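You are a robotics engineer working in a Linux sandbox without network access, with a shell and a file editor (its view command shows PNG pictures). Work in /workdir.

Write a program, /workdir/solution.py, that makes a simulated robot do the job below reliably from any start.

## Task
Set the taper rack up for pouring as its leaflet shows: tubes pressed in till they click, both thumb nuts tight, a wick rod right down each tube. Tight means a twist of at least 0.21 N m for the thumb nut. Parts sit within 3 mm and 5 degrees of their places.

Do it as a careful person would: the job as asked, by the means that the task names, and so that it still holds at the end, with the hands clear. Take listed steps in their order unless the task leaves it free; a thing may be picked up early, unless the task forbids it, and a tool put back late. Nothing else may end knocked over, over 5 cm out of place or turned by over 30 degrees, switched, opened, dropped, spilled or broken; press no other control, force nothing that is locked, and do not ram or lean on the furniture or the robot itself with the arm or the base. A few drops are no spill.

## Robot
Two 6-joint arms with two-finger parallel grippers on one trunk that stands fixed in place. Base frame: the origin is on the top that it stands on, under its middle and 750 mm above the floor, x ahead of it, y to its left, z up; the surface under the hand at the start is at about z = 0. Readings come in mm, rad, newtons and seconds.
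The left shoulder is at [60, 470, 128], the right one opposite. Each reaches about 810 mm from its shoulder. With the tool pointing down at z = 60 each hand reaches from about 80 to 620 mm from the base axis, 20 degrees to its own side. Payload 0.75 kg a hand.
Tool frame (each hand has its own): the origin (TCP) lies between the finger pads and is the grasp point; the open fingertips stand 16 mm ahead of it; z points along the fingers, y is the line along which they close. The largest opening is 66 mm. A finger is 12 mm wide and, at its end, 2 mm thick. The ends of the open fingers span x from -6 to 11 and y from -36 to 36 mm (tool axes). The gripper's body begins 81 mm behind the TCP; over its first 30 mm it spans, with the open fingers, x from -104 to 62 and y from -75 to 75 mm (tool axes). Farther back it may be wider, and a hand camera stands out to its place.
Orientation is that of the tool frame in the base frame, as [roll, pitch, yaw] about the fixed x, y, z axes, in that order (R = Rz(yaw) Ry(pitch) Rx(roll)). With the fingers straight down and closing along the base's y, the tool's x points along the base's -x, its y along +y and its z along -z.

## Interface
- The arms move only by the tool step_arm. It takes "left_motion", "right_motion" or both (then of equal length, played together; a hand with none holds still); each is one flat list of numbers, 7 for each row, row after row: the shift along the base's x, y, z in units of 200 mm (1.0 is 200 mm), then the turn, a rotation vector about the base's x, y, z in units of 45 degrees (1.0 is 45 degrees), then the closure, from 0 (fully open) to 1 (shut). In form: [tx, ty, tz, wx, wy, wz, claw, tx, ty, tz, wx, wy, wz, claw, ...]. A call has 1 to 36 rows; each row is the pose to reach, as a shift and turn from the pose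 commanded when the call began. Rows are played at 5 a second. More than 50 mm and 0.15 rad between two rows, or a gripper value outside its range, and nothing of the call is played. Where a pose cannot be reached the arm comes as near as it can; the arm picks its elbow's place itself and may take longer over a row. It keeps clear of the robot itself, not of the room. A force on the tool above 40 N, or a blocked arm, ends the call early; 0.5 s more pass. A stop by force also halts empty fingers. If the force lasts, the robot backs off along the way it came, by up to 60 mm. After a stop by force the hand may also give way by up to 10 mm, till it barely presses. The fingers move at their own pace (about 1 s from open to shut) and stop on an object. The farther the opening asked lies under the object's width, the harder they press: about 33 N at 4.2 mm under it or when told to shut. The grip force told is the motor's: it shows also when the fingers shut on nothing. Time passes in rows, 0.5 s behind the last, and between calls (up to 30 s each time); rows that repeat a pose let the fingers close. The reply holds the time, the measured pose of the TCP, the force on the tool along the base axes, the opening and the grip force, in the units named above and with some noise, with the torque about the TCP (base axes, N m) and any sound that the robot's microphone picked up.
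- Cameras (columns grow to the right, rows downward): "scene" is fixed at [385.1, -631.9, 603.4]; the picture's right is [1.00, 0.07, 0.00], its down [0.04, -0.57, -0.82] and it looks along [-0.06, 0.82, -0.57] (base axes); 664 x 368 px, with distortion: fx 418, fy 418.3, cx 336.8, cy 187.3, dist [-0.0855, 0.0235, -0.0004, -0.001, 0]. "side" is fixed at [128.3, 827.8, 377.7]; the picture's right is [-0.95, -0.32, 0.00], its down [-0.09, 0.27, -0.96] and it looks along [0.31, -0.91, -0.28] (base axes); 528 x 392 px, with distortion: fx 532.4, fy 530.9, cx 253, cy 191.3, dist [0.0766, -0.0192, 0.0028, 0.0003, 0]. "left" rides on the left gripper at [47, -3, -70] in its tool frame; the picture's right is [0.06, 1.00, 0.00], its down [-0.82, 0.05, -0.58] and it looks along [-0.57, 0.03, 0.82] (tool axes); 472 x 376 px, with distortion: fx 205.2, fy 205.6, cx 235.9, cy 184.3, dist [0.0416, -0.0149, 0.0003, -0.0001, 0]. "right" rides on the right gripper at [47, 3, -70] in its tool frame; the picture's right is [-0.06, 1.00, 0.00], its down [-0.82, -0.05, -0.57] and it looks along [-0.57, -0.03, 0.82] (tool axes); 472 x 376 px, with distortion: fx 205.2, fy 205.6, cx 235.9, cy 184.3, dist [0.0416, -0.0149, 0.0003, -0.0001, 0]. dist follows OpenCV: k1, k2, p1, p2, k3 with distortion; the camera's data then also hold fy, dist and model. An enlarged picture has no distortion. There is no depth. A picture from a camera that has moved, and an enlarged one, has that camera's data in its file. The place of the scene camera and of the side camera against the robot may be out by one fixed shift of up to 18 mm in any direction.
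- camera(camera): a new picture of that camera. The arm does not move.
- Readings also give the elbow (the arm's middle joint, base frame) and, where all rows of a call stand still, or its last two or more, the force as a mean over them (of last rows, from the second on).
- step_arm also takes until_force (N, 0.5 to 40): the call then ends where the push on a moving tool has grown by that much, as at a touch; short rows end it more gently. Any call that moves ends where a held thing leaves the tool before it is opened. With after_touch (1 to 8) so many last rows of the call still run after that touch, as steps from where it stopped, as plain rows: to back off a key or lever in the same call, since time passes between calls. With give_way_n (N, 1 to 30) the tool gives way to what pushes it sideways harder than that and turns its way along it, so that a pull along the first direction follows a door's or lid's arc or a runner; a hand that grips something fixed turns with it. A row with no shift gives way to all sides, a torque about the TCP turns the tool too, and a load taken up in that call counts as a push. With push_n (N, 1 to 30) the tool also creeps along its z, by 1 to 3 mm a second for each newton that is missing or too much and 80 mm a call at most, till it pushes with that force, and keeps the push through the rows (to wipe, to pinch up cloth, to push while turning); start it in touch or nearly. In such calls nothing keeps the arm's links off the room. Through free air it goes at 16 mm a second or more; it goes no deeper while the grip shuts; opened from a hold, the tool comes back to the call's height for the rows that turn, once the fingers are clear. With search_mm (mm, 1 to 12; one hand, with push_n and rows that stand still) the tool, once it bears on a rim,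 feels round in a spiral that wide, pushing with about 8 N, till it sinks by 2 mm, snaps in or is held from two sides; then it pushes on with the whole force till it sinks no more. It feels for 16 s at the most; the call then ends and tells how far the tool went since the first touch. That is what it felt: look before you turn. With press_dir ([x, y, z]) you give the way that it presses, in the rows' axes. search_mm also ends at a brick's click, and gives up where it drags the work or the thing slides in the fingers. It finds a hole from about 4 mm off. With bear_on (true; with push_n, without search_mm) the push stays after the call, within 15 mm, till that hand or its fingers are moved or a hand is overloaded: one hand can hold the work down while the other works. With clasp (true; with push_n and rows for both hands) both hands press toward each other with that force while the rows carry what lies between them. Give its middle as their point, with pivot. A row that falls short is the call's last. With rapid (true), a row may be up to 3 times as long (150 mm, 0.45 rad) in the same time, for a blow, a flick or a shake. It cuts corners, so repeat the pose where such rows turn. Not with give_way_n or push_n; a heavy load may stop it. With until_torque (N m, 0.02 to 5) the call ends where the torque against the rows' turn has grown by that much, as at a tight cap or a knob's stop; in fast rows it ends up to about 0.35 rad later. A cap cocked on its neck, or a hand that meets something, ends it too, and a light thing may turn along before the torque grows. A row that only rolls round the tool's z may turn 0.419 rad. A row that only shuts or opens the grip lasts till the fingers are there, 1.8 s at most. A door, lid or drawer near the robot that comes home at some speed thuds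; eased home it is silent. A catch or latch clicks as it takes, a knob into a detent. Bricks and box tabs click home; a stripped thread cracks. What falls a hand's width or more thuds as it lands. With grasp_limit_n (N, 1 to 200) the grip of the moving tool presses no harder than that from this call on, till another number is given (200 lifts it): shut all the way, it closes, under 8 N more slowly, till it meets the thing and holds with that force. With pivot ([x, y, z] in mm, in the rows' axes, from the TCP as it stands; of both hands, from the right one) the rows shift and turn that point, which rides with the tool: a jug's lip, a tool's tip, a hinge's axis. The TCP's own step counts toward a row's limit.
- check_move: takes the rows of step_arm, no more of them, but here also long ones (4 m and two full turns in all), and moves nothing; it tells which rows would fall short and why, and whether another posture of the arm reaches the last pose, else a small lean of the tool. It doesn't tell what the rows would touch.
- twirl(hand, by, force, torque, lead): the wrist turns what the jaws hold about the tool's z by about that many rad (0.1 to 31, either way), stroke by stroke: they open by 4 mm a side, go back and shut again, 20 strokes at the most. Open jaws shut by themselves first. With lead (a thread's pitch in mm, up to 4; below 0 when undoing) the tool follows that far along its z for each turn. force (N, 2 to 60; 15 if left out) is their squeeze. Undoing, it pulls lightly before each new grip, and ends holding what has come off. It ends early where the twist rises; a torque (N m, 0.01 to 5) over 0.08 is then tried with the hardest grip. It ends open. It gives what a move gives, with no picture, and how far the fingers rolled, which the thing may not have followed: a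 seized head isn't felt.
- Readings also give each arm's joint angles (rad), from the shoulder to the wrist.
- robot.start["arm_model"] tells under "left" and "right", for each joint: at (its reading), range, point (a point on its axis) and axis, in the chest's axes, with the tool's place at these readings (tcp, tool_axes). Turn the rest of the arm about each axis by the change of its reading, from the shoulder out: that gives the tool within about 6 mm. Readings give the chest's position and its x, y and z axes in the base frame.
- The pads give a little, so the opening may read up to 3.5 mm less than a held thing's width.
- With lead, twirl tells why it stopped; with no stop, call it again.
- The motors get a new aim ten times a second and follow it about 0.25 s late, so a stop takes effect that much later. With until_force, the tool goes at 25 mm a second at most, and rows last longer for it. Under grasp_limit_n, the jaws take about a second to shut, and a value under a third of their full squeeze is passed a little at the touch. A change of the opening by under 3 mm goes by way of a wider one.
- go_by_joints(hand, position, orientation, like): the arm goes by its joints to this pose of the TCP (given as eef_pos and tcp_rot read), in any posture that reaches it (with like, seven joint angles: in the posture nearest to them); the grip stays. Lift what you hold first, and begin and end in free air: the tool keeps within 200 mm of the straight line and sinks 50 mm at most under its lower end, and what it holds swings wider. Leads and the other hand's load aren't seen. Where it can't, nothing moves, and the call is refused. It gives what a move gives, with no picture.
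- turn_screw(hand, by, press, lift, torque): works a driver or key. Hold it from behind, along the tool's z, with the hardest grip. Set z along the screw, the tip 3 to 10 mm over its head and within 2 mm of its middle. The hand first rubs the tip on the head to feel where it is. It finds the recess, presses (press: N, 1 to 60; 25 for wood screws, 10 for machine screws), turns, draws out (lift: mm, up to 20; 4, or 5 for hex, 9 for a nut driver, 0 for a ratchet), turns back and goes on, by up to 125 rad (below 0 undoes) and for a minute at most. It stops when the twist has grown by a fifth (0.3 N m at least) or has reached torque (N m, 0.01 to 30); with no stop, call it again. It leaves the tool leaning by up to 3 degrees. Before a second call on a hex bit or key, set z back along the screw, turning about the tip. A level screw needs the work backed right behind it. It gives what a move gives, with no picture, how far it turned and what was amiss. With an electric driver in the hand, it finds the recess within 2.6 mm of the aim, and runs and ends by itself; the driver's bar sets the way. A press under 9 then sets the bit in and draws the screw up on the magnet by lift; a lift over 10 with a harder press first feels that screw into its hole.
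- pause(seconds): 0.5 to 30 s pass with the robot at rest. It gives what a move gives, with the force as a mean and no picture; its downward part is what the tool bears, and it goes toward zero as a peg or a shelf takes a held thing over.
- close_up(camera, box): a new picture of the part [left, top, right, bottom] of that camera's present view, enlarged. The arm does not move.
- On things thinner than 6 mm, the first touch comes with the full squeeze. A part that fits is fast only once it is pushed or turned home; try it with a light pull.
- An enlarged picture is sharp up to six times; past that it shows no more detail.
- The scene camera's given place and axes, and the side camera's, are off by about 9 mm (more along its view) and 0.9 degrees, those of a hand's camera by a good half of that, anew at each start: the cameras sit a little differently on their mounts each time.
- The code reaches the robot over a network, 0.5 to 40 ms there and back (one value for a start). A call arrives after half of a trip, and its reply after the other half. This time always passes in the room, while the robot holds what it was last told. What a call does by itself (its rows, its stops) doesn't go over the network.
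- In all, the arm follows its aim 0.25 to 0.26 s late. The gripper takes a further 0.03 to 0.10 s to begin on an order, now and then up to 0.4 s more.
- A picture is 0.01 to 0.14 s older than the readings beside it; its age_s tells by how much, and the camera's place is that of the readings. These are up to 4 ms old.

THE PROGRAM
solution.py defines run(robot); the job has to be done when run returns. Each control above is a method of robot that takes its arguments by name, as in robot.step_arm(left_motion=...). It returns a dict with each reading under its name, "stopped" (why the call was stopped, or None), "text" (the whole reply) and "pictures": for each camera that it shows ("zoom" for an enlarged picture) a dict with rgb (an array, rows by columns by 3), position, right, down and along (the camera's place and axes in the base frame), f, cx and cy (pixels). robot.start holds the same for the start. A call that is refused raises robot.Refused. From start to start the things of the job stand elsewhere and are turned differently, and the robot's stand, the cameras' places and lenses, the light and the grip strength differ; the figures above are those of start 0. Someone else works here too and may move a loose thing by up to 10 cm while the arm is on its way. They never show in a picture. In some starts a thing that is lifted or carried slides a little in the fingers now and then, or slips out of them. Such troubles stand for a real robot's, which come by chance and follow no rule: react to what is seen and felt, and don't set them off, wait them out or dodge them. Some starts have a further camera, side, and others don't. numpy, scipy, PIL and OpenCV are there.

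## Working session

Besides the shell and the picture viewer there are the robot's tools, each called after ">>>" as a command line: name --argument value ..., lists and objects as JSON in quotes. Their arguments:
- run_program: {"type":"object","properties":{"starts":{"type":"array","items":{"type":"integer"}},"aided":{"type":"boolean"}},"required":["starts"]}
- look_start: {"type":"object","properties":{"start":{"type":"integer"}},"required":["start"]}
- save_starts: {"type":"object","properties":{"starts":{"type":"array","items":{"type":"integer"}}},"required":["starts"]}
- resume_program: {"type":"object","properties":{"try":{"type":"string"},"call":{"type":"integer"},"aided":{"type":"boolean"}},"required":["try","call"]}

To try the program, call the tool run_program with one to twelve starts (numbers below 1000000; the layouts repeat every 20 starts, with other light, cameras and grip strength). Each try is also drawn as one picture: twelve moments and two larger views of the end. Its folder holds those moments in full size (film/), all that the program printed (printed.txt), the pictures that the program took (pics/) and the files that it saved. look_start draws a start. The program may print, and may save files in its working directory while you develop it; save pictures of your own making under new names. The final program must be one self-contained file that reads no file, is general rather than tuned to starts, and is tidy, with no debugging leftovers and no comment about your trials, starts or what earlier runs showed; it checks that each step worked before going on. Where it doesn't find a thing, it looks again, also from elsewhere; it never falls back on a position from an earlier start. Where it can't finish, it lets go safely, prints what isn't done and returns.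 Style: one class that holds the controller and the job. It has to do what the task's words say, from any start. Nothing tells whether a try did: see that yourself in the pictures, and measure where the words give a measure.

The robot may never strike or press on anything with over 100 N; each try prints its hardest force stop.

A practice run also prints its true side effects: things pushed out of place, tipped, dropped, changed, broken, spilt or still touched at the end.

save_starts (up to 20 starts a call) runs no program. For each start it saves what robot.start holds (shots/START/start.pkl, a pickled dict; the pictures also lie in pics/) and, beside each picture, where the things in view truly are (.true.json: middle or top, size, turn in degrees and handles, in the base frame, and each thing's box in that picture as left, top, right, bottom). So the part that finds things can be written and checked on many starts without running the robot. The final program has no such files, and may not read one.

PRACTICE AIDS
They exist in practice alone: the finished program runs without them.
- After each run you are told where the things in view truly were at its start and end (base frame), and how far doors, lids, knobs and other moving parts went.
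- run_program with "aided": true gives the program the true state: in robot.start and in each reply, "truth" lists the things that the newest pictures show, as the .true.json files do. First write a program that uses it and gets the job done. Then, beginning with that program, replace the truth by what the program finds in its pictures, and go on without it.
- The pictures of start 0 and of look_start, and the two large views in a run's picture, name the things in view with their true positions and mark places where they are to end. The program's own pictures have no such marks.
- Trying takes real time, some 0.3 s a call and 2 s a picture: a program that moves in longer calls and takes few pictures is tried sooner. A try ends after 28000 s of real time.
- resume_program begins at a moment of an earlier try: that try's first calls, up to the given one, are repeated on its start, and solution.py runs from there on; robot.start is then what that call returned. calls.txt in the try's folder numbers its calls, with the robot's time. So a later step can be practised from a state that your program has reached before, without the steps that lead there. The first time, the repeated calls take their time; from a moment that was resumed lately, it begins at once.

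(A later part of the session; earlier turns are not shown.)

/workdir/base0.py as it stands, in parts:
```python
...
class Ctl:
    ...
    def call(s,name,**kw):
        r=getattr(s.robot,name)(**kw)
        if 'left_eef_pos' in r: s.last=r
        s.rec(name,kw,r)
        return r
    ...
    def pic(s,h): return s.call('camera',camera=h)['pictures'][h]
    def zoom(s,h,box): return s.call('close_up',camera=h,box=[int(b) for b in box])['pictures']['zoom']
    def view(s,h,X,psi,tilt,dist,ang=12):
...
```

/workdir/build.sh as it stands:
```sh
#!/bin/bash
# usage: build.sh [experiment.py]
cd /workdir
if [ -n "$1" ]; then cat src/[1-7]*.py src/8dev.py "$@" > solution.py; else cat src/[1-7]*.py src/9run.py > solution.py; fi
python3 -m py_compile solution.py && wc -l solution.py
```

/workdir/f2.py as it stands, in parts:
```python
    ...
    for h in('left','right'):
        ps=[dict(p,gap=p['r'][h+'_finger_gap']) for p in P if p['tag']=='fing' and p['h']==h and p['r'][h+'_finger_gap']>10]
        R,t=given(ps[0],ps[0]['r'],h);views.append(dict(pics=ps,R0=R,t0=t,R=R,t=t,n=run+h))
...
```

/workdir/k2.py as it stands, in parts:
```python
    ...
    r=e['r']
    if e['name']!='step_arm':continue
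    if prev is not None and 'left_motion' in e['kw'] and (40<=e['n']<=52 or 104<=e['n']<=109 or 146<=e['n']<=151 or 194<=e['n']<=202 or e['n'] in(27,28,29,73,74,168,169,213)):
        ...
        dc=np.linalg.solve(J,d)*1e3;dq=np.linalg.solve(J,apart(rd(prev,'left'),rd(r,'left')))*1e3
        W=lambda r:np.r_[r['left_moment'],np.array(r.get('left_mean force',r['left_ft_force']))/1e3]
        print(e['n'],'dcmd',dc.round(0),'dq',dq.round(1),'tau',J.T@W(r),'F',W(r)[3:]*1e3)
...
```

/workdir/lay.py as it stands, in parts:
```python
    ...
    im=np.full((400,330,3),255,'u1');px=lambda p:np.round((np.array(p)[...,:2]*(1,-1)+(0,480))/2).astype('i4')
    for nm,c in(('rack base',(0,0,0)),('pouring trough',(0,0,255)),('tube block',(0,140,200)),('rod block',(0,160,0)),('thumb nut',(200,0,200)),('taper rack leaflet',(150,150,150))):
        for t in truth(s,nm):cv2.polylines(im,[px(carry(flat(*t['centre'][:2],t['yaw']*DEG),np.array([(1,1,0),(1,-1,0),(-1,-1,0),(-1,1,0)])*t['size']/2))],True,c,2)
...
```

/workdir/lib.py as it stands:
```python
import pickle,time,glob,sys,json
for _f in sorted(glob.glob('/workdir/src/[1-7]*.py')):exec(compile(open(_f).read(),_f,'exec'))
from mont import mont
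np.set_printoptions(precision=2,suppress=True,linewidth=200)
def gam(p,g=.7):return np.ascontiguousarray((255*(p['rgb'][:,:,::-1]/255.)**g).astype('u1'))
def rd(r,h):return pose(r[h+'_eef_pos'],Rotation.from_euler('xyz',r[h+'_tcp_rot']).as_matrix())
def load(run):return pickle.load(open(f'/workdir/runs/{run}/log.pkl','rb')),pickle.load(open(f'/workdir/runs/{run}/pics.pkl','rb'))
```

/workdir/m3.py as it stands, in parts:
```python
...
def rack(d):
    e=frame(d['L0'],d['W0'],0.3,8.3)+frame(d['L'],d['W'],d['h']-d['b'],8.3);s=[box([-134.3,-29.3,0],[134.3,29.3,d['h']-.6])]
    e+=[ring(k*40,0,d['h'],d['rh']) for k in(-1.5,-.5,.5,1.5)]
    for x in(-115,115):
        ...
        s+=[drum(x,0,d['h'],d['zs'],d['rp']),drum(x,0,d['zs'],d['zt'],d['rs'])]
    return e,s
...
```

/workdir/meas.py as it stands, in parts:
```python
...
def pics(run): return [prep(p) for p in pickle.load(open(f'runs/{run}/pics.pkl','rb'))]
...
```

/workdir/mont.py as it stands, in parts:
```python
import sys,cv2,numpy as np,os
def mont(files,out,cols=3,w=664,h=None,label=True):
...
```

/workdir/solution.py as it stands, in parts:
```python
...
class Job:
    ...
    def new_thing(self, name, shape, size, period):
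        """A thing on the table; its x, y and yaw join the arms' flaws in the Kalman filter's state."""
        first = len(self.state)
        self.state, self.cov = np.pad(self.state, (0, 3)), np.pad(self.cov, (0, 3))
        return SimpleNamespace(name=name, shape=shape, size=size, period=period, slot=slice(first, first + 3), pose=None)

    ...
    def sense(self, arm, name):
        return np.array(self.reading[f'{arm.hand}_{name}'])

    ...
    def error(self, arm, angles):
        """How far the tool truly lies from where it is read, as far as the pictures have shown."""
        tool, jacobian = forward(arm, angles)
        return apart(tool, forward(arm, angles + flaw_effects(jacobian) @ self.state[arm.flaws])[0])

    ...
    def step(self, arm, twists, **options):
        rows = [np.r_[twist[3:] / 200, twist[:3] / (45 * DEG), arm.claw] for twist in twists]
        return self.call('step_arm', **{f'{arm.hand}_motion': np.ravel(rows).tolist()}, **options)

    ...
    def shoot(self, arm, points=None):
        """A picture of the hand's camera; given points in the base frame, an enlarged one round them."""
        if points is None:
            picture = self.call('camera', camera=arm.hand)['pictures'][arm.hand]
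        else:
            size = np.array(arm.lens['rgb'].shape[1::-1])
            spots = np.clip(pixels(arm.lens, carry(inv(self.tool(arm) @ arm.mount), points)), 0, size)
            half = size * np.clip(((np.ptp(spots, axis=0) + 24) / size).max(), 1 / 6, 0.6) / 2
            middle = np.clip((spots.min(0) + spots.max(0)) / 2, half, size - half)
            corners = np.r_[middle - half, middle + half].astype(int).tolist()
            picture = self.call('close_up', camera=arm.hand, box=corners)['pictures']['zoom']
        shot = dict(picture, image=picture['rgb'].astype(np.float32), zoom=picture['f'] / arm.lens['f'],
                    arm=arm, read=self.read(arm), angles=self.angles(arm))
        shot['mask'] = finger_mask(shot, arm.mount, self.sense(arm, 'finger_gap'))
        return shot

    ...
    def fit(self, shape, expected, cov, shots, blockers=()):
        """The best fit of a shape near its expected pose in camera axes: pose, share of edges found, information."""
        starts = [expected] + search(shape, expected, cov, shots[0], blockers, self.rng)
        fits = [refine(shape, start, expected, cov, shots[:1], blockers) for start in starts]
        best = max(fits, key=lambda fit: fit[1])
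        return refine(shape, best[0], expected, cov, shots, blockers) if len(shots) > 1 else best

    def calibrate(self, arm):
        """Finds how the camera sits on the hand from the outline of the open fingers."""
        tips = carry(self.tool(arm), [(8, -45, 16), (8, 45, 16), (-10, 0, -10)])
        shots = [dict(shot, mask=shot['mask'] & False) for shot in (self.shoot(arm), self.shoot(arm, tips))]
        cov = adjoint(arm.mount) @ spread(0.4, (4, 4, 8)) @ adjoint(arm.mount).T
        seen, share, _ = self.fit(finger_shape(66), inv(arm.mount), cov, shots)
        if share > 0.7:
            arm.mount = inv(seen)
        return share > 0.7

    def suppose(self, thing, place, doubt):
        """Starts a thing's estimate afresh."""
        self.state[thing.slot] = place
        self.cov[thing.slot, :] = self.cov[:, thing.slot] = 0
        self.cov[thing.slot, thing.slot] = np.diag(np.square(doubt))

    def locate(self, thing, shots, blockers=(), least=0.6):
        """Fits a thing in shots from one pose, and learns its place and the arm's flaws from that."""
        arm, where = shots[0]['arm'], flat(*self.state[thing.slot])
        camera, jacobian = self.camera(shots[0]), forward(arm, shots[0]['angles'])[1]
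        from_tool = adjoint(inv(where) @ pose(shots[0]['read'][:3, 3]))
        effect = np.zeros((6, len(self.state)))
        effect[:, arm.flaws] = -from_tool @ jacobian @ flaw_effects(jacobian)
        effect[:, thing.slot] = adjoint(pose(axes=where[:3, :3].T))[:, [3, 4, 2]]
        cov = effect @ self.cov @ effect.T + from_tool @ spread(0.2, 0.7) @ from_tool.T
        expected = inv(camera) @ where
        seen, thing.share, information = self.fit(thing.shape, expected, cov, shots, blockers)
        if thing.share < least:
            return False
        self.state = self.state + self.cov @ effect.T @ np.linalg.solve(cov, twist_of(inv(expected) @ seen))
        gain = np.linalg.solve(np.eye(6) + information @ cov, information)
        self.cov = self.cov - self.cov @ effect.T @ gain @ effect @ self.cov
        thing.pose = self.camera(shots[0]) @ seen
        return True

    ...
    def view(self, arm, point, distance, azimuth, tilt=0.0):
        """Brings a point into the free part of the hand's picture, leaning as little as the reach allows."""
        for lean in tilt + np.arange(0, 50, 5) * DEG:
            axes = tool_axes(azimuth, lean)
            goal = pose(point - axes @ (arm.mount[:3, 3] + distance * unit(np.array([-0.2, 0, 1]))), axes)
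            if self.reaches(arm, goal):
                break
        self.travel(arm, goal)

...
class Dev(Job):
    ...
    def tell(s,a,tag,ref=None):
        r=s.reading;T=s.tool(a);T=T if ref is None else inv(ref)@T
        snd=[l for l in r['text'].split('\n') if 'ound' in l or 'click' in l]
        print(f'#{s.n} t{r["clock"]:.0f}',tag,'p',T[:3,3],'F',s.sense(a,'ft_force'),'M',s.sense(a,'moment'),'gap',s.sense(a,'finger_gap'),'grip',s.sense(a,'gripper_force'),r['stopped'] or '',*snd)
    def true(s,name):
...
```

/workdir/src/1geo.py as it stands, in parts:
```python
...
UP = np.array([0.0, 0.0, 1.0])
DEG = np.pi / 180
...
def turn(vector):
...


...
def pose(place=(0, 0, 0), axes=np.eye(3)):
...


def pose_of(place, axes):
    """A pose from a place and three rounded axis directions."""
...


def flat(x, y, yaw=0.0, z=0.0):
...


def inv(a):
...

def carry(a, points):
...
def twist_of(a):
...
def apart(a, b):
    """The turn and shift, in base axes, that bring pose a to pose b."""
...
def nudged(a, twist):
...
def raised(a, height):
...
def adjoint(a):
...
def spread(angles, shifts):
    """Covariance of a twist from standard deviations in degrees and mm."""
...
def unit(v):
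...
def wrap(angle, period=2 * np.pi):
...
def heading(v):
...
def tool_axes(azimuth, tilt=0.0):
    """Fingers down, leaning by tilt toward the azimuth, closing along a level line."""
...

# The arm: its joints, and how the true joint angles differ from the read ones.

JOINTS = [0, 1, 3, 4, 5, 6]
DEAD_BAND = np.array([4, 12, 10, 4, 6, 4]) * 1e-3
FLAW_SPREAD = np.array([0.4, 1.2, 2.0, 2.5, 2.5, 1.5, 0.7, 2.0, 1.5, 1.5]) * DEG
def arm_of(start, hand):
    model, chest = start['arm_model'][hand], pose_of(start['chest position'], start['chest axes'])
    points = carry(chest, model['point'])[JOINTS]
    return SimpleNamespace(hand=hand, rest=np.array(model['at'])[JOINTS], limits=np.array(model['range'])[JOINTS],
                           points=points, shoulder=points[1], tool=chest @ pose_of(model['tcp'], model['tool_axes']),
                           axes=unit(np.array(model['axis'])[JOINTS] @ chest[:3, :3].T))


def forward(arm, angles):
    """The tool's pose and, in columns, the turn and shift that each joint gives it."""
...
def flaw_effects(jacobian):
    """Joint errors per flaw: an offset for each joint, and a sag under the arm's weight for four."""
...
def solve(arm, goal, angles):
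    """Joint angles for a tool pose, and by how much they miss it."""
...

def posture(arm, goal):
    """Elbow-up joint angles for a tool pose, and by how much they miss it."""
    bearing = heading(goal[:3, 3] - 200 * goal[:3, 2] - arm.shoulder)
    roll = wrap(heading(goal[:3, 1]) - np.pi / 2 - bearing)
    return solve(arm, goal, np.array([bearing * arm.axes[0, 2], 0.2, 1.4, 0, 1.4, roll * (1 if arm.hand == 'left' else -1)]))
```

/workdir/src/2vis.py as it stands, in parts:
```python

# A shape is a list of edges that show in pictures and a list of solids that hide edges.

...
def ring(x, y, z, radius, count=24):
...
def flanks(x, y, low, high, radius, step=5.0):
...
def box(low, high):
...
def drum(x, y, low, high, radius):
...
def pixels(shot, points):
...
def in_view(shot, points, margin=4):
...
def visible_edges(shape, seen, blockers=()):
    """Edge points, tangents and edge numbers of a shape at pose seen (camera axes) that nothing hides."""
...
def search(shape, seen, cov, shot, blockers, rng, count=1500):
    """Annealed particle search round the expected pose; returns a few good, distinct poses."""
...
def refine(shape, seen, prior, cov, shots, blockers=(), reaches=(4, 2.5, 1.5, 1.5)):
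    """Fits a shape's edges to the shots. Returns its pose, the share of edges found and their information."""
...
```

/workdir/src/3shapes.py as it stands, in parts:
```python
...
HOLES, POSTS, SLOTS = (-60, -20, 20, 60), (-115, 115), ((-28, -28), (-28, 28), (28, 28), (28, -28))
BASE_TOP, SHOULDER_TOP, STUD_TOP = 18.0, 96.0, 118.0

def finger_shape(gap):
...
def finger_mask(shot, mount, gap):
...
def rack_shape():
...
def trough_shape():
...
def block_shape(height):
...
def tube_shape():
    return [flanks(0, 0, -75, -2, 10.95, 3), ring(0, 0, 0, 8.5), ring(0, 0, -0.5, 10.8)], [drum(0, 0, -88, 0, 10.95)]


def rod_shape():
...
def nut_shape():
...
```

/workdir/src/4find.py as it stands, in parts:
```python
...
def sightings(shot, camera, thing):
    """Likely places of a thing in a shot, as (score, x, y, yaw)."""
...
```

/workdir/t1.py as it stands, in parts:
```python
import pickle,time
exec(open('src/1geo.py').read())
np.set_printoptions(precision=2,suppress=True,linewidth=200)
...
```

View /workdir/pics/m.png

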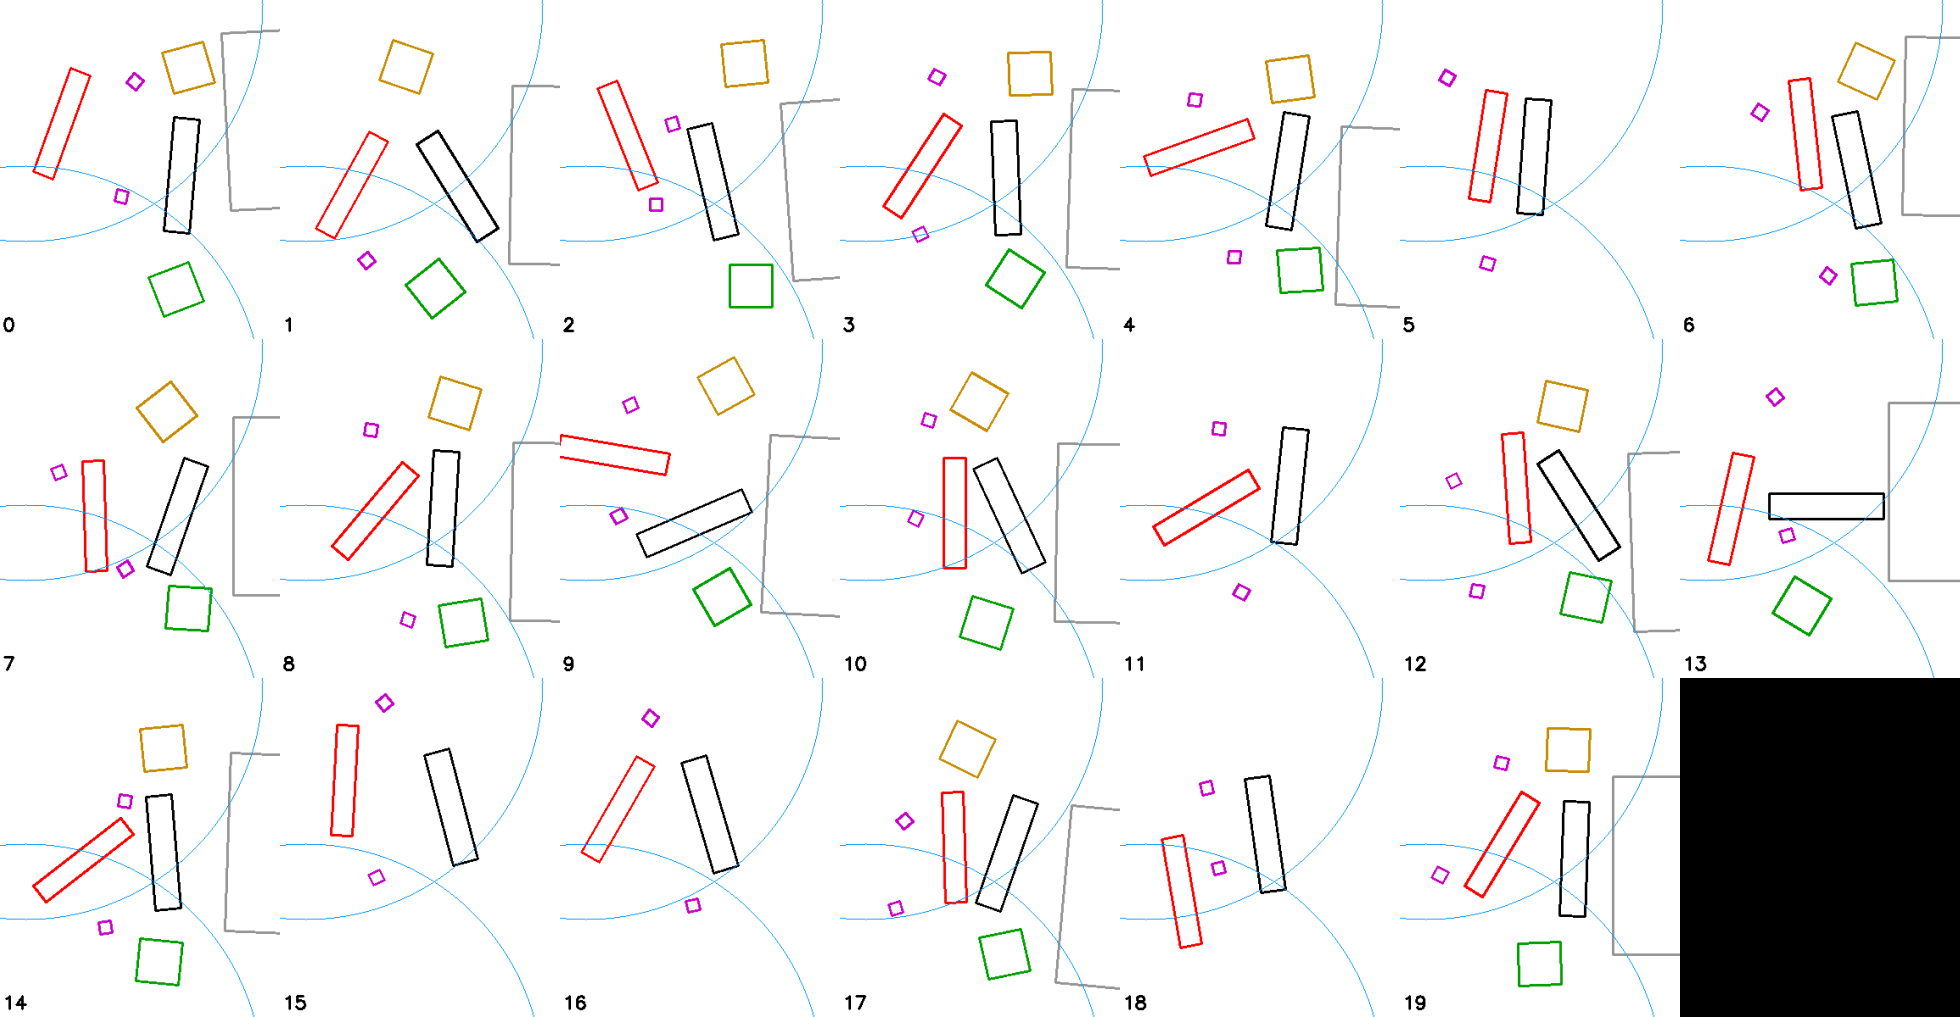

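```bash
cd /workdir && python3 - <<'EOF'
s=open('src/3shapes.py').read()
s=s.replace("BASE_TOP, SHOULDER_TOP, STUD_TOP = 18.0, 96.0, 118.0","BASE_TOP, SHOULDER_TOP, TUBE_TOP, STUD_TOP = 18.0, 96.0, 105.5, 118.0\nTUBE_LENGTH, ROD_LENGTH, NUT_HEIGHT = 96.0, 126.0, 16.0")
s=s.replace("return [flanks(0, 0, -75, -2, 10.95, 3), ring(0, 0, 0, 8.5), ring(0, 0, -0.5, 10.8)], [drum(0, 0, -88, 0, 10.95)]",
"edges = [flanks(0, 0, -84, -2, 10.95, 4), ring(0, 0, 0, 8.5), ring(0, 0, -0.5, 10.8), ring(0, 0, -86.5, 10.9)]\n    return edges, [drum(0, 0, -87, 0, 10.95)]")
s+='''

def stud_shape():
    return [flanks(0, 0, 105, 114, 3.9, 1.2), ring(0, 0, 114.5, 3.6, 20)], [drum(0, 0, 104, 114.5, 3.8)]


def joined(shape, part, place, with_edges=True):
    """A shape with a part added at a place."""
    place = np.array(place, float)
    edges = [(edge[0], edge[1] + place, edge[2]) if edge[0] == 'fixed'
             else (edge[0], edge[1] + place[:2], edge[2], edge[3] + place[2]) for edge in part[0] if with_edges]
    solids = [(kind, low + place, high + (place if kind == 'box' else UP * place)) for kind, low, high in part[1]]
    return shape[0] + edges, shape[1] + solids


def surface(solids):
    """Points on the solids, dense enough to test the hand against."""
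    points = []
    for kind, low, high in solids:
        if kind == 'drum':
            points += [ring(*low[:2], z, high[0], 12)[1] for z in np.arange(high[2], low[2], -12)]
        else:
            x, y = np.meshgrid(*(np.linspace(a, b, int((b - a) / 8) + 2) for a, b in zip(low[:2], high[:2])))
            points.append(np.c_[x.ravel(), y.ravel(), np.full(x.size, high[2])])
    return np.vstack(points)


def clearance(tool, gap, points):
    """Least distance from the gripper at this pose to the points; below zero where one lies inside it."""
    x, y, z = carry(inv(tool), points).T
    back, y = 16 - z, np.abs(y)
    finger = [np.maximum(x - 9 - 0.2 * back, -0.94 * (x + 3 + 0.37 * back)),
              np.maximum(0.9 * (y - gap / 2 - 2 - 0.5 * back), gap / 2 - y), np.maximum(-back, back - 97)]
    body = [np.abs(x + 21) - 83, y - 75, z + 81]
    camera = [np.abs(x - 52) - 22, y - 25, z + 56]
    sides = np.array([finger, body, camera])
    return (np.linalg.norm(np.maximum(sides, 0), axis=1) + np.minimum(sides.max(1), 0)).min()


def footprint_gap(thing, where, points):
    """Level distance from a thing's outline to each point."""
    return np.linalg.norm(np.maximum(np.abs(carry(inv(where), points)[:, :2]) - thing.size[:2], 0), axis=1)
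'''
open('src/3shapes.py','w').write(s)
g=open('src/1geo.py').read()
g=g.replace("def posture(arm, goal):",'''def stretch(arm, goal):
    """Distance from the shoulder to the wrist for a tool pose."""
    return np.linalg.norm(goal[:3, 3] - 200 * goal[:3, 2] - arm.shoulder)


def bearing(arm, point):
    return heading(point - arm.shoulder)


def leaned(arm, goal, point=(0, 0, 0), most=585):
    """The pose, leaning toward the shoulder about a point of the tool as far as the arm's length requires."""
    pivot = pose(carry(goal, point))
    axis = turn(UP * bearing(arm, pivot[:3, 3])) @ (0, -1, 0)
    for angle in np.arange(0, 60) * DEG:
        there = pivot @ pose(axes=turn(axis * angle)) @ inv(pivot) @ goal
        if stretch(arm, there) < most:
            break
    return there


def posture(arm, goal):''')
g=g.replace('''    bearing = heading(goal[:3, 3] - 200 * goal[:3, 2] - arm.shoulder)
    roll = wrap(heading(goal[:3, 1]) - np.pi / 2 - bearing)
    return solve(arm, goal, np.array([bearing * arm.axes[0, 2], 0.2, 1.4, 0, 1.4, roll * (1 if arm.hand == 'left' else -1)]))
''','''    toward, sense = bearing(arm, goal[:3, 3] - 200 * goal[:3, 2]), np.sign(arm.axes[0, 2])
    roll = wrap(heading(goal[:3, 1]) - np.pi / 2 - toward)
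    return solve(arm, goal, np.array([toward * sense, 0.2, 1.4, 0, 1.4, -roll * sense]))
''')
open('src/1geo.py','w').write(g)
EOF
cat > src/5job.py <<'EOF'


SAFE_HEIGHT = 160.0
SURVEY = [('left', 130, 230, 0), ('left', 130, 230, 18), ('right', 130, -130, 0), ('right', 130, -130, 18)]
FURTHER_SURVEY = [('left', 300, 300, 8), ('right', 300, -200, 8), ('left', 260, 90, 10), ('left', 150, 420, 5),
                  ('right', 150, -300, 5)]


class Job:
    """Controller of both arms, and the job. A step that goes amiss raises RuntimeError."""

    def __init__(self, robot):
        self.robot, self.reading, self.sounds = robot, robot.start, []
        self.left, self.right = self.arms = [arm_of(robot.start, hand) for hand in ('left', 'right')]
        self.state, self.cov = np.zeros(20), np.diag(np.tile(FLAW_SPREAD, 2) ** 2)
        self.rng = np.random.default_rng(0)
        for k, arm in enumerate(self.arms):
            arm.flaws, arm.lens = slice(10 * k, 10 * k + 10), robot.start['pictures'][arm.hand]
            arm.claw, arm.way, arm.band, arm.load, arm.parked = 0.0, np.zeros(6), DEAD_BAND, None, False
            given = pose_of(arm.lens['position'], [arm.lens[key] for key in ('right', 'down', 'along')])
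            arm.mount = inv(self.read(arm)) @ given
        self.things = []
        self.rack = self.new_thing('rack', rack_shape(), (135, 30, 18), np.pi)
        self.rod_block = self.new_thing('rod block', block_shape(40), (50, 50, 40), np.pi / 2)
        self.tube_block = self.new_thing('tube block', block_shape(22), (50, 50, 22), np.pi / 2)
        self.trough = self.new_thing('trough', trough_shape(), (130, 25, 10), np.pi)
        self.nuts = [self.new_thing('nut', nut_shape(), (12, 12, 14), 0.1) for _ in POSTS]
        self.tube_block.parts = [(tube_shape(), (*slot, 107)) for slot in SLOTS]
        self.rod_block.parts = [(rod_shape(), (*slot, 134)) for slot in SLOTS]

    def new_thing(self, name, shape, size, period):
        """A thing on the table; its x, y and yaw join the arms' flaws in the Kalman filter's state."""
        first = len(self.state)
        self.state, self.cov = np.pad(self.state, (0, 3)), np.pad(self.cov, (0, 3))
        self.things.append(SimpleNamespace(name=name, shape=shape, size=size, period=period, parts=[], pose=None,
                                           slot=slice(first, first + 3)))
        return self.things[-1]

    # Readings

    def call(self, name, **arguments):
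        reply = getattr(self.robot, name)(**arguments)
        if 'left_eef_pos' in reply:
            self.reading = reply
        self.sounds += str(reply.get('heard', '')).replace(',', ' ').split()
        return reply

    def sense(self, arm, name):
        return np.array(self.reading[f'{arm.hand}_{name}'])

    def angles(self, arm):
        return self.sense(arm, 'joint angles')[JOINTS]

    def read(self, arm):
        return pose(self.sense(arm, 'eef_pos'), Rotation.from_euler('xyz', self.sense(arm, 'tcp_rot')).as_matrix())

    def error(self, arm, angles):
        """How far the tool truly lies from where it is read, as far as the pictures have shown."""
        tool, jacobian = forward(arm, angles)
        return apart(tool, forward(arm, angles + flaw_effects(jacobian) @ self.state[arm.flaws])[0])

    def tool(self, arm):
        return nudged(self.read(arm), self.error(arm, self.angles(arm)))

    # Motion. Friction leaves each joint a dead band behind its command; arm.way tells on which side.

    def angles_for(self, arm, goal):
        rounding = apart(self.read(arm), forward(arm, self.angles(arm))[0])
        angles = posture(arm, goal)[0]
        for _ in range(3):
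            angles = solve(arm, nudged(goal, rounding - self.error(arm, angles)), angles)[0]
        return angles

    def step(self, arm, twists, **options):
        """Plays turns and shifts from the commanded pose, with further rows where a step is too long."""
        path = [np.zeros(6)]
        for twist in twists:
            change = twist - path[-1]
            count = 1 + int(max(np.linalg.norm(change[:3]) / 0.145, np.linalg.norm(change[3:]) / 48))
            path += list(np.linspace(path[-1], twist, count + 1)[1:])
        rows = [np.r_[twist[3:] / 200, twist[:3] / (45 * DEG), arm.claw] for twist in path[1:37]]
        return self.call('step_arm', **{f'{arm.hand}_motion': np.ravel(rows).tolist()}, **options)

    def glide(self, arm, end, pace, **options):
        """A straight, eased move of the TCP to these joint angles, led by the joints' dead bands."""
        start = self.angles(arm)
        first = before = forward(arm, start)[0]
        whole = apart(first, forward(arm, end)[0])
        count = int(min(30, 1 + max(np.linalg.norm(whole[3:]) / pace, np.linalg.norm(whole[:3]) / 0.085)))
        way, twists = arm.way, []
        for part in np.r_[np.arange(1, count + 1) / count, 1]:
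            part = part * part * (3 - 2 * part)
            there, jacobian = forward(arm, start + part * (end - start))
            there[:3, 3] = first[:3, 3] + part * whole[3:]
            way = np.clip(way + np.linalg.lstsq(jacobian, apart(before, there), rcond=None)[0] / 0.002, -1, 1)
            twists.append(apart(first, there) + jacobian @ ((way - arm.way) * arm.band))
            before = there
        arm.way, arm.parked = way, False
        return self.step(arm, twists, **options)

    def travel(self, arm, goal, pace=28.0, **options):
        start, end = self.angles(arm), self.angles_for(arm, goal)
        if np.linalg.norm(end - start) > 2.6:
            self.glide(arm, (start + end) / 2, pace, **options)
        return self.glide(arm, end, pace, **options)

    def lowest(self, arm):
        """The lowest point of the fingers or of what they hold, in tool axes."""
        return arm.load.tip if arm.load else np.array([0.0, 0.0, 16.0])

    def aloft(self, arm, goal):
        """The pose over this one at which the hand and its load pass above everything."""
        tip = self.lowest(arm)
        return leaned(arm, raised(goal, max(0, SAFE_HEIGHT - carry(goal, tip)[2])), tip)

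    def rise(self, arm):
        if carry(self.tool(arm), self.lowest(arm))[2] < SAFE_HEIGHT - 15:
            self.travel(arm, self.aloft(arm, self.tool(arm)))

    def park(self, arm):
        if not arm.parked:
            self.rise(arm)
            side = np.sign(arm.shoulder[1])
            self.travel(arm, pose((290, 400 * side, 280), tool_axes(-20 * DEG * side)))
            arm.parked = True

    def fly(self, arm, goal, **options):
        """Up, across and down to a pose, with the other arm out of the way."""
        self.park(self.right if arm is self.left else self.left)
        self.rise(arm)
        via = self.aloft(arm, goal)
        reply = self.travel(arm, via)
        return self.travel(arm, goal, 16, **options) if np.abs(via - goal).max() > 1e-6 else reply

    def settle(self, arm, goal, points, tolerance=0.45):
        """Brings points of the tool (tool axes) over their goals. Each try comes in slowly and from the side
        that the joints turn from on the way down, so that their friction acts alike every time."""
        down = np.where(self.angles_for(arm, raised(goal, -10)) > self.angles_for(arm, goal), 1, -1)
        for _ in range(8):
            here = forward(arm, self.angles(arm))[0]
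            angles = self.angles_for(arm, goal) + (down - arm.way) * arm.band
            self.step(arm, [apart(here, forward(arm, angles - down * (2 * arm.band + 0.012) * part)[0])
                            for part in (1, 1, 0.7, 0.45, 0.25, 0.1, 0, 0)])
            arm.way = down
            miss = np.atleast_2d(carry(self.tool(arm), points) - carry(goal, points))
            if np.linalg.norm(miss[:, :2], axis=1).max() < tolerance and np.abs(miss[:, 2]).max() < 2:
                break
            tolerance *= 1.12

    def sink(self, arm, depth, force, pace=1.5):
        """Straight down, till the push has grown by force; tells whether it has."""
        depths = np.linspace(0, depth, min(35, int(depth / pace) + 1) + 1)[1:]
        return bool(self.step(arm, [np.r_[np.zeros(5), -z] for z in depths], until_force=force)['stopped'])

    def jaws(self, arm, gap, **options):
        arm.claw = float(np.clip(1 - gap / 66, 0, 1))
        return self.step(arm, [np.zeros(6)] * 2, **options)

    # Seeing

    def shoot(self, arm, points=None):
        """A picture of the hand's camera; given points in the base frame, an enlarged one round them."""
        if points is None:
            picture = self.call('camera', camera=arm.hand)['pictures'][arm.hand]
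        else:
            size = np.array(arm.lens['rgb'].shape[1::-1])
            spots = np.clip(pixels(arm.lens, carry(inv(self.tool(arm) @ arm.mount), points)), 0, size)
            half = size * np.clip(((np.ptp(spots, axis=0) + 24) / size).max(), 1 / 6, 0.6) / 2
            middle = np.clip((spots.min(0) + spots.max(0)) / 2, half, size - half)
            corners = np.r_[middle - half, middle + half].astype(int).tolist()
            picture = self.call('close_up', camera=arm.hand, box=corners)['pictures']['zoom']
        shot = dict(picture, image=picture['rgb'].astype(np.float32), zoom=picture['f'] / arm.lens['f'],
                    arm=arm, read=self.read(arm), angles=self.angles(arm))
        shot['mask'] = finger_mask(shot, arm.mount, self.sense(arm, 'finger_gap'))
        return shot

    def camera(self, shot):
        return nudged(shot['read'], self.error(shot['arm'], shot['angles'])) @ shot['arm'].mount

    def fit(self, shape, expected, cov, shots, blockers=()):
        """The best fit of a shape near its expected pose in camera axes: pose, share of edges found, information."""
        starts = [expected] + search(shape, expected, cov, shots[0], blockers, self.rng)
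        fits = [refine(shape, start, expected, cov, shots[:1], blockers) for start in starts]
        best = max(fits, key=lambda fit: fit[1])
        return refine(shape, best[0], expected, cov, shots, blockers) if len(shots) > 1 else best

    def calibrate(self, arm):
        """Finds how the camera sits on the hand from the outline of the open fingers."""
        tips = carry(self.tool(arm), [(8, -45, 16), (8, 45, 16), (-10, 0, -10)])
        shots = [dict(shot, mask=shot['mask'] & False) for shot in (self.shoot(arm), self.shoot(arm, tips))]
        cov = adjoint(arm.mount) @ spread(0.4, (4, 4, 8)) @ adjoint(arm.mount).T
        seen, share, _ = self.fit(finger_shape(66), inv(arm.mount), cov, shots)
        if share > 0.7:
            arm.mount = inv(seen)
        return share > 0.7

    def where(self, thing):
        return flat(*self.state[thing.slot])

    def whole(self, thing):
        """A thing's shape with the solids of the parts that stand in it."""
        shape = thing.shape
        for part, place in thing.parts:
            shape = joined(shape, part, place, False)
        return shape

    def blockers(self, shot, but=None):
        """What may hide edges in a shot: solids, their pose in camera axes, and a margin."""
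        arm, to_camera = shot['arm'], inv(self.camera(shot))
        found = [(self.whole(thing)[1], to_camera @ self.where(thing), 1.0) for thing in self.things
                 if thing is not but and thing.pose is not None]
        return found + ([(arm.load.shape[1], inv(arm.mount) @ arm.load.held, 1.5)] if arm.load else [])

    def suppose(self, thing, place, doubt):
        """Starts a thing's estimate afresh."""
        self.state[thing.slot] = place
        self.cov[thing.slot, :] = self.cov[:, thing.slot] = 0
        self.cov[thing.slot, thing.slot] = np.diag(np.square(doubt))

    def locate(self, thing, shots):
        """Fits a thing in shots from one pose, and learns its place and the arm's flaws from that."""
        arm, where = shots[0]['arm'], self.where(thing)
        camera, jacobian = self.camera(shots[0]), forward(arm, shots[0]['angles'])[1]
        from_tool = adjoint(inv(where) @ pose(shots[0]['read'][:3, 3]))
        effect = np.zeros((6, len(self.state)))
        effect[:, arm.flaws] = -from_tool @ jacobian @ flaw_effects(jacobian)
        effect[:, thing.slot] = adjoint(pose(axes=where[:3, :3].T))[:, [3, 4, 2]]
        cov = effect @ self.cov @ effect.T + from_tool @ spread(0.2, 0.7) @ from_tool.T
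        expected = inv(camera) @ where
        seen, share, information = self.fit(self.whole(thing), expected, cov, shots, self.blockers(shots[0], thing))
        if share < 0.55:
            return False
        self.state = self.state + self.cov @ effect.T @ np.linalg.solve(cov, twist_of(inv(expected) @ seen))
        gain = np.linalg.solve(np.eye(6) + information @ cov, information)
        self.cov = self.cov - self.cov @ effect.T @ gain @ effect @ self.cov
        thing.pose = self.camera(shots[0]) @ seen
        return True

    def look(self, arm, thing, focus=None):
        """Locates a thing from where the hand is; returns the shots, or None if it is not where it was."""
        self.cov[thing.slot, thing.slot] += np.diag([2, 2, 0.015]) ** 2
        if focus is None:
            focus = carry(self.where(thing), surface(self.whole(thing)[1]))
        shots = [self.shoot(arm), self.shoot(arm, focus)]
        return shots if self.locate(thing, shots) else None

    def spot(self, shape, expected, cov, shots, but=None):
        """Pose of a part in the base frame, and the share of its edges found."""
        camera = self.camera(shots[0])
        seen, share, _ = self.fit(shape, inv(camera) @ expected, cov, shots, self.blockers(shots[0], but))
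        return camera @ seen, share

    def view(self, arm, point, distance, azimuth, tilt=0.0):
        """Brings a point into the free part of the hand's picture, leaning as little as the reach allows."""
        axes, aim = tool_axes(azimuth, tilt), arm.mount[:3, 3] + distance * unit(np.array([-0.2, 0, 1]))
        goal = leaned(arm, pose(point - axes @ aim, axes), aim, 570)
        self.fly(arm, self.aloft(arm, goal))

    def view_thing(self, arm, thing):
        x, y, yaw = self.state[thing.slot]
        point = np.array([x, y, thing.size[2]])
        azimuth = bearing(arm, point)
        if thing.period > 2:
            azimuth += wrap(yaw + np.pi / 2 - azimuth, np.pi)
        self.view(arm, point, 240, azimuth)

    def nearest_arm(self, point):
        return min(self.arms, key=lambda arm: np.linalg.norm(arm.shoulder[:2] - point[:2]))

    def overview(self, hand, x, y, tilt):
        arm, axes = getattr(self, hand), tool_axes(0, tilt * DEG)
        self.rise(arm)
        self.travel(arm, leaned(arm, pose(np.array([x, y, 400]) - axes @ arm.mount[:3, 3], axes)))
        return self.shoot(arm)

    def pick_out(self, thing, shots, arm=None):
        """Takes a close look at the likeliest sightings of a thing till one fits it."""
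        others = [other for other in self.things if other is not thing and other.pose is not None]
        tried = []
        for _, x, y, yaw in sorted((seen for shot in shots for seen in sightings(shot, self.camera(shot), thing)), reverse=True):
            point = np.array([[x, y, 0]])
            if len(tried) == 3 or any(np.hypot(x - u, y - v) < 25 for u, v in tried) or any(
                    footprint_gap(other, self.where(other), point)[0] < 8 for other in others):
                continue
            tried.append((x, y))
            looker = arm or self.nearest_arm(point[0])
            self.suppose(thing, (x, y, yaw), (20, 20, 0.12))
            self.view_thing(looker, thing)
            if self.locate(thing, [self.shoot(looker)]):
                return True
        return False

    def find(self, thing, shots=(), arm=None):
        """Finds a thing in the given shots, or else in new ones from above the whole table."""
        thing.pose = None
        if self.pick_out(thing, shots, arm):
            return
        for hand, *place in SURVEY + FURTHER_SURVEY:
            self.park(self.right if hand == 'left' else self.left)
            if self.pick_out(thing, [self.overview(hand, *place)], arm):
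                return
        raise RuntimeError(f'the {thing.name} is not to be seen')

    def inspect(self, arm, thing):
        """Close shots of a thing, after finding it again if it has been moved."""
        for _ in range(3):
            if thing.pose is not None:
                self.view_thing(arm, thing)
                shots = self.look(arm, thing)
                if shots:
                    return shots
            point = self.where(thing)[:3, 3]
            self.view(arm, point, 400, bearing(arm, point))
            self.find(thing, [self.shoot(arm)], arm)
        raise RuntimeError(f'the {thing.name} does not show clearly')

    def survey(self):
        shots = []
        for arm in self.arms:
            self.rise(arm)
        for hand, *place in SURVEY:
            shots.append(self.overview(hand, *place))
            arm = shots[-1]['arm']
            if not getattr(arm, 'calibrated', False):
                arm.calibrated = self.calibrate(arm)
        self.find(self.rack, shots, self.left)
        self.find(self.tube_block, shots[:2], self.left)
        self.find(self.rod_block, shots[2:], self.right)
        for thing in [self.trough] + self.nuts:
            self.find(thing, shots)
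EOF
cat > src/6steps.py <<'EOF'

    # Gripping and carrying

    def obstacles(self, but=None, axis=None):
        """Points on everything that stands on the table, but for one thing and for what is gripped at an upright axis."""
        points = np.vstack([carry(self.where(thing), surface(self.whole(thing)[1])) for thing in self.things
                            if thing is not but and thing.pose is not None])
        return points if axis is None else points[np.linalg.norm(points[:, :2] - axis[:2], axis=1) > 13]

    def best_pose(self, arm, poses, gap, points, most=580, height=0):
        """Of (cost, pose) pairs, the cheapest one that the arm reaches, also that much higher, with room for the hand."""
        rated = []
        for cost, goal in poses:
            length = stretch(arm, raised(goal, height))
            if length < most:
                room = min(clearance(raised(goal, z), gap, points) for z in (0, 12, 30, 60))
                rated.append((cost + max(0, length - 555) / 40 + max(0, 9 - room) / 3 + 10 * (room < 1), goal))
        for cost, goal in sorted(rated, key=lambda pair: pair[0]):
            angles, miss = posture(arm, goal)
            if miss < 1 and angles[2] < 2.75:
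                return cost, goal
        return np.inf, None

    def around(self, arm, point, tilt, span=150):
        """(cost, pose) pairs for the TCP at a point, facing all ways."""
        return [(abs(off) / 120, pose(point, tool_axes(bearing(arm, point) + off * DEG, tilt)))
                for off in range(-span, span + 1, 10)]

    def grasp(self, arm, goal, gap, shape, where, tip, width):
        """Comes down on a part that stands at pose where, shuts the fingers and checks what they hold."""
        arm.claw = 1 - gap / 66
        self.fly(arm, leaned(arm, raised(goal, 45)))
        self.settle(arm, leaned(arm, raised(goal, 34)), (0, 0, 0), 1.0)
        if self.travel(arm, goal, 6, until_force=10)['stopped']:
            raise RuntimeError('the fingers met something on the way down')
        self.jaws(arm, 0)
        if not width - 4.5 < self.sense(arm, 'finger_gap') < width + 2:
            raise RuntimeError('the fingers did not shut on the part')
        held = inv(self.tool(arm)) @ where
        held[1, 3] = 0
        arm.load = SimpleNamespace(shape=shape, held=held, width=width, own_tip=np.array(tip, float), tip=carry(held, tip))

    def lift(self, arm, height):
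        self.travel(arm, leaned(arm, raised(self.tool(arm), height), self.lowest(arm), 595), 7)

    def check_load(self, arm, shots, cov):
        """Measures how the part lies in the fingers."""
        load = arm.load
        if self.sense(arm, 'finger_gap') < load.width - 6:
            raise RuntimeError('the part has left the fingers')
        seen, share, _ = self.fit(load.shape, inv(arm.mount) @ load.held, cov, shots)
        if share > 0.45:
            load.held = arm.mount @ seen
            load.tip = carry(load.held, load.own_tip)
        return share > 0.45

    def upright(self, arm, goal, seat):
        """The tool pose nearest to goal that holds the part along the seat's z with its tip at the seat."""
        axis = goal[:3, :3] @ arm.load.held[:3, 2]
        axes = turn(unit(np.cross(axis, seat[:3, 2])) * np.arccos(min(1, axis @ seat[:3, 2]))) @ goal[:3, :3]
        return pose(seat[:3, 3] - axes @ arm.load.tip, axes)

    def release(self, arm, gap, height):
        self.jaws(arm, gap)
        arm.load = None
        self.lift(arm, height)

    def standing_parts(self, arm, block):
        """Poses of the parts that stand in a block."""
        shots, (shape, (_, _, top)) = self.inspect(arm, block), block.parts[0]
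        lean = 1.5 if block is self.rod_block else 0.7
        foot = adjoint(pose((0, 0, block.size[2] - top)))
        cov = foot @ spread((lean, lean, 0.01), (0.6, 0.6, 0.5)) @ foot.T
        count, found = len(block.parts), []
        for slot in SLOTS:
            block.parts = [(shape, (*other, top)) for other in SLOTS if other != slot]
            where, share = self.spot(shape, block.pose @ pose((*slot, top)), cov, shots)
            found.append((share, slot, where))
        found = sorted(found, key=lambda entry: -entry[0])[:count]
        block.parts = [(shape, (*slot, top)) for _, slot, _ in found]
        return [where for _, _, where in found]

    def take_from(self, arm, block, tilt, depth, gap, length, width):
        """Takes the handiest part out of a block, gripped that far under its top."""
        plans = []
        for k, where in enumerate(self.standing_parts(arm, block)):
            poses = self.around(arm, carry(where, (0, 0, -depth)), tilt)
            cost, goal = self.best_pose(arm, poses, gap, self.obstacles(axis=where[:3, 3]), height=35)
            plans.append((cost + np.linalg.norm(where[:3, 3] - arm.shoulder) / 200, k, goal, where))
        cost, k, goal, where = min(plans, key=lambda plan: plan[0])
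        if goal is None:
            raise RuntimeError(f'the {block.name} is out of reach')
        self.grasp(arm, goal, gap, block.parts[k][0], where, (0, 0, -length), width)
        del block.parts[k]
        self.lift(arm, 45)

    # Tubes

    def set_tube(self, x):
        arm, depth = self.left, 15
        point = carry(self.where(self.rack), (x, 0, TUBE_TOP - depth))
        poses = [(cost + tilt / 40, goal) for tilt in range(0, 41, 5) for cost, goal in self.around(arm, point, tilt * DEG, 90)]
        goal = self.best_pose(arm, poses, 30, self.obstacles(), height=30)[1]
        if goal is None:
            raise RuntimeError('the rack is out of reach')
        self.take_from(arm, self.tube_block, np.arccos(-goal[2, 2]), depth, 40, TUBE_LENGTH, 22)
        for attempt in range(4):
            seat = self.where(self.rack) @ pose((x, 0, BASE_TOP))
            hover = leaned(arm, self.upright(arm, goal, raised(seat, 28)), arm.load.tip)
            self.travel(arm, hover, 10) if attempt else self.fly(arm, hover, until_force=10)
            shots = self.look(arm, self.rack, carry(seat, surface([box((-50, -50, 0), (50, 50, 0)), drum(0, 0, 0, 125, 12)])))
            if not shots:
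                self.inspect(arm, self.rack)
                continue
            self.check_load(arm, shots, spread((3, 3, 0.01), (2, 2, 6)))
            seat = self.rack.pose @ pose((x, 0, BASE_TOP))
            self.settle(arm, self.upright(arm, goal, raised(seat, 4)), arm.load.tip)
            if self.press_home(arm, seat):
                self.release(arm, 30, 45)
                self.rack.shape = joined(self.rack.shape, tube_shape(), (x, 0, TUBE_TOP))
                return
        raise RuntimeError('a tube does not click in')

    def press_home(self, arm, seat):
        self.sounds.clear()
        for depth, force in ((26, 9), (8, 12)):
            self.sink(arm, depth, force)
            self.tell(arm, 'sink tip %s' % carry(inv(seat) @ self.tool(arm), arm.load.tip))
            if self.sounds[-1:] == ['snap']:
                return True
        return False
EOF
cat > src/8dev.py <<'EOF'


import pickle,time,traceback
np.set_printoptions(precision=2,suppress=True,linewidth=200)
U6=np.r_[[1/DEG]*3,1,1,1]
class Dev(Job):
    def __init__(s,robot,ck=None):
        s.log=[];s.pics=[];s.t0=time.time();s.n=0;s.fits=[];s.quiet=0
        if ck: s.__dict__.update(pickle.loads(ck));s.robot=robot;print('resumed',s.n,robot.start.get('clock'),s.reading['clock'])
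        else: Job.__init__(s,robot)
        s.log.append(dict(name='start',kw={},r={k:v for k,v in robot.start.items() if k!='pictures'},n=s.n))
    def say(s,*a):print(f'#{s.n} t{s.reading["clock"]:.0f}',*a)
    def check(s,name):
        s.say('CHECKPOINT',name)
        pickle.dump({k:v for k,v in s.__dict__.items() if k not in('robot','log','pics','fits','t0')},open(f'ck_{name}.pkl','wb'))
    def call(s,name,**kw):
        s.n+=1;r=Job.call(s,name,**kw)
        s.log.append(dict(name=name,kw=kw,r={k:v for k,v in r.items() if k!='pictures'},n=s.n))
        for c,p in r.get('pictures',{}).items():
            s.pics.append(dict(p,hand=kw.get('camera'),n=s.n,tag=getattr(s,'tag',None),r={k:v for k,v in s.reading.items() if k not in('pictures','text')}))
        if r.get('stopped') or r.get('heard'):s.say('  ',name,'STOP',r.get('stopped'),'HEARD',r.get('heard'))
        return r
    def shoot(s,arm,points=None):
        sh=Job.shoot(s,arm,points);sh['n']=s.n;s.pics[-1].update(mount=arm.mount,camera=s.camera(sh));return sh
    def fit(s,shape,expected,cov,shots,blockers=()):
        f=Job.fit(s,shape,expected,cov,shots,blockers);s.share=f[1];s.moved=twist_of(inv(expected)@f[0])*U6
        s.fits.append(dict(shape=shape,expected=expected,cov=cov,ns=[x['n'] for x in shots],blockers=blockers,seen=f[0],share=f[1],who=traceback.extract_stack()[-2].name));return f
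    def locate(s,thing,shots,*a,**k):
        ok=Job.locate(s,thing,shots,*a,**k);s.say('locate',shots[0]['arm'].hand,thing.name,ok,'%.2f'%s.share,s.state[thing.slot]*[1,1,1/DEG],'moved',s.moved);return ok
    def spot(s,*a,**k):
        r=Job.spot(s,*a,**k);s.say('  spot %.2f'%s.share,s.moved);return r
    def check_load(s,arm,*a,**k):
        r=Job.check_load(s,arm,*a,**k);s.say('  load %.2f'%s.share,s.moved,'tip',arm.load.tip);return r
    def settle(s,arm,goal,points,*a,**k):
        n=s.n;Job.settle(s,arm,goal,points,*a,**k);s.say('  settle',s.n-n,(carry(s.tool(arm),points)-carry(goal,points)).ravel(),'stretch %.0f tilt %.0f'%(stretch(arm,goal),np.arccos(min(1,-goal[2,2]))/DEG))
    def lift(s,arm,h,*a,**k):
        T=s.tool(arm);Job.lift(s,arm,h,*a,**k);s.say('  lift',h,apart(T,s.tool(arm))*U6,'gap',s.sense(arm,'finger_gap'),'grip',s.sense(arm,'gripper_force'),'F',s.sense(arm,'ft_force'))
    def grasp(s,arm,goal,*a,**k):
        Job.grasp(s,arm,goal,*a,**k);s.say('  grasp miss',apart(goal,s.tool(arm))*U6,'held',arm.load.held[:3,3])
    def tell(s,a,tag):
        s.say('  ',tag,'F',s.sense(a,'ft_force'),'M',s.sense(a,'moment'),'gap',s.sense(a,'finger_gap'))
    def true(s,*names):
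        for t in s.call('camera',camera='scene').get('truth',[]):
            if t['name'] in names:print('   TRUE',t['name'],t['centre'],t['yaw'],t['tilt'],t['foot_top_z'])
    def save(s):
        for p in s.pics:p['rgb']=cv2.imencode('.png',p['rgb'])[1]
        pickle.dump(s.log,open('log.pkl','wb'));pickle.dump(s.pics,open('pics.pkl','wb'));pickle.dump(s.fits,open('fits.pkl','wb'))
CK=None
def run(robot):
    import io,contextlib
    s=Dev(robot,CK);out=io.StringIO();res='ok'
    with contextlib.redirect_stdout(out):
        try: res=experiment(s) or res
        except Exception as e: print(traceback.format_exc());res=repr(e)
    open('out.txt','w').write(out.getvalue());s.save();print(res,'wall %.0f'%(time.time()-s.t0))
EOF
cat >> lib.py <<'EOF'
def load(run):
    P=pickle.load(open(f'/workdir/runs/{run}/pics.pkl','rb'))
    for p in P:
        if p['rgb'].ndim<3:p['rgb']=cv2.imdecode(p['rgb'],1)
    return pickle.load(open(f'/workdir/runs/{run}/log.pkl','rb')),P
def shot_of(p):
    s=dict(p,image=p['rgb'].astype('f4'),zoom=p['f']/205.2);s['mask']=finger_mask(s,p['mount'],p['r'][p['hand']+'_finger_gap']);return s
def draw(p,items,s=2):
    im=cv2.resize(gam(p,.65),None,fx=s,fy=s,interpolation=cv2.INTER_CUBIC)
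    for (shape,seen,bl),col in zip(items,[(0,255,0),(255,0,255),(255,255,0),(0,0,255),(0,255,255)]*9):
        X=carry(seen,visible_edges(shape,seen,bl)[0]);X=X[in_view(p,X)]
        for u in pixels(p,X):cv2.circle(im,(int(round((u[0]+.5)*s-.5)),int(round((u[1]+.5)*s-.5))),1,col,-1)
    cv2.putText(im,str(p['n']),(5,25),0,.9,(0,255,255),2);return im
def show(run,ns,cols=3,w=620,out='pics/m.png'):
    L,P=load(run);F=pickle.load(open(f'/workdir/runs/{run}/fits.pkl','rb'))
    return [draw(shot_of(p),[(f['shape'],f['seen'],f['blockers']) for f in F if p['n'] in f['ns']]) if 'mount' in p else gam(p) for p in P if p['n'] in ns]
EOF
cat > show.py <<'EOF'
from lib import *
# show.py run n,n,n [run n,n ...]
ims=sum([show(r,[int(x) for x in ns.split(',')]) for r,ns in zip(sys.argv[1::2],sys.argv[2::2])],[])
c=min(3,len(ims)) if len(ims)!=4 else 2
mont(ims,'pics/m.png',c,{1:900,2:700,3:560}[c])
EOF
cat > x_tube.py <<'EOF'
def bands(s,a):
    out=[]
    for k,d in enumerate((.03,-.06,.06,-.06,.06,-.03)):
        q=s.angles(a);T,J=forward(a,q);r0=s.read(a);tw=apart(T,forward(a,q+d)[0])
        s.step(a,[tw*x for x in(.3,.7,.9,1,1)]);J=forward(a,q+d/2)[1]
        if 0<k<5:out.append(np.linalg.solve(J,tw-apart(r0,s.read(a)))*np.sign(d)*500)
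    a.way=-np.ones(6);s.say('bands',a.hand,np.mean(out,0),np.std(out,0))
def experiment(s):
    s.survey()
    for a in s.arms:
        s.park(a);bands(s,a);s.fly(a,pose((400,np.sign(a.shoulder[1])*90,210),tool_axes(bearing(a,np.array([400,np.sign(a.shoulder[1])*90,0])),.2)));bands(s,a)
    s.check('survey')
    for x in sorted(HOLES,key=lambda x:-np.linalg.norm(carry(s.where(s.rack),(x,0,0))-s.left.shoulder)):s.set_tube(x)
    s.inspect(s.left,s.rack);s.check('tubes')
EOF
./build.sh x_tube.py
```

```text
1070 solution.py
```

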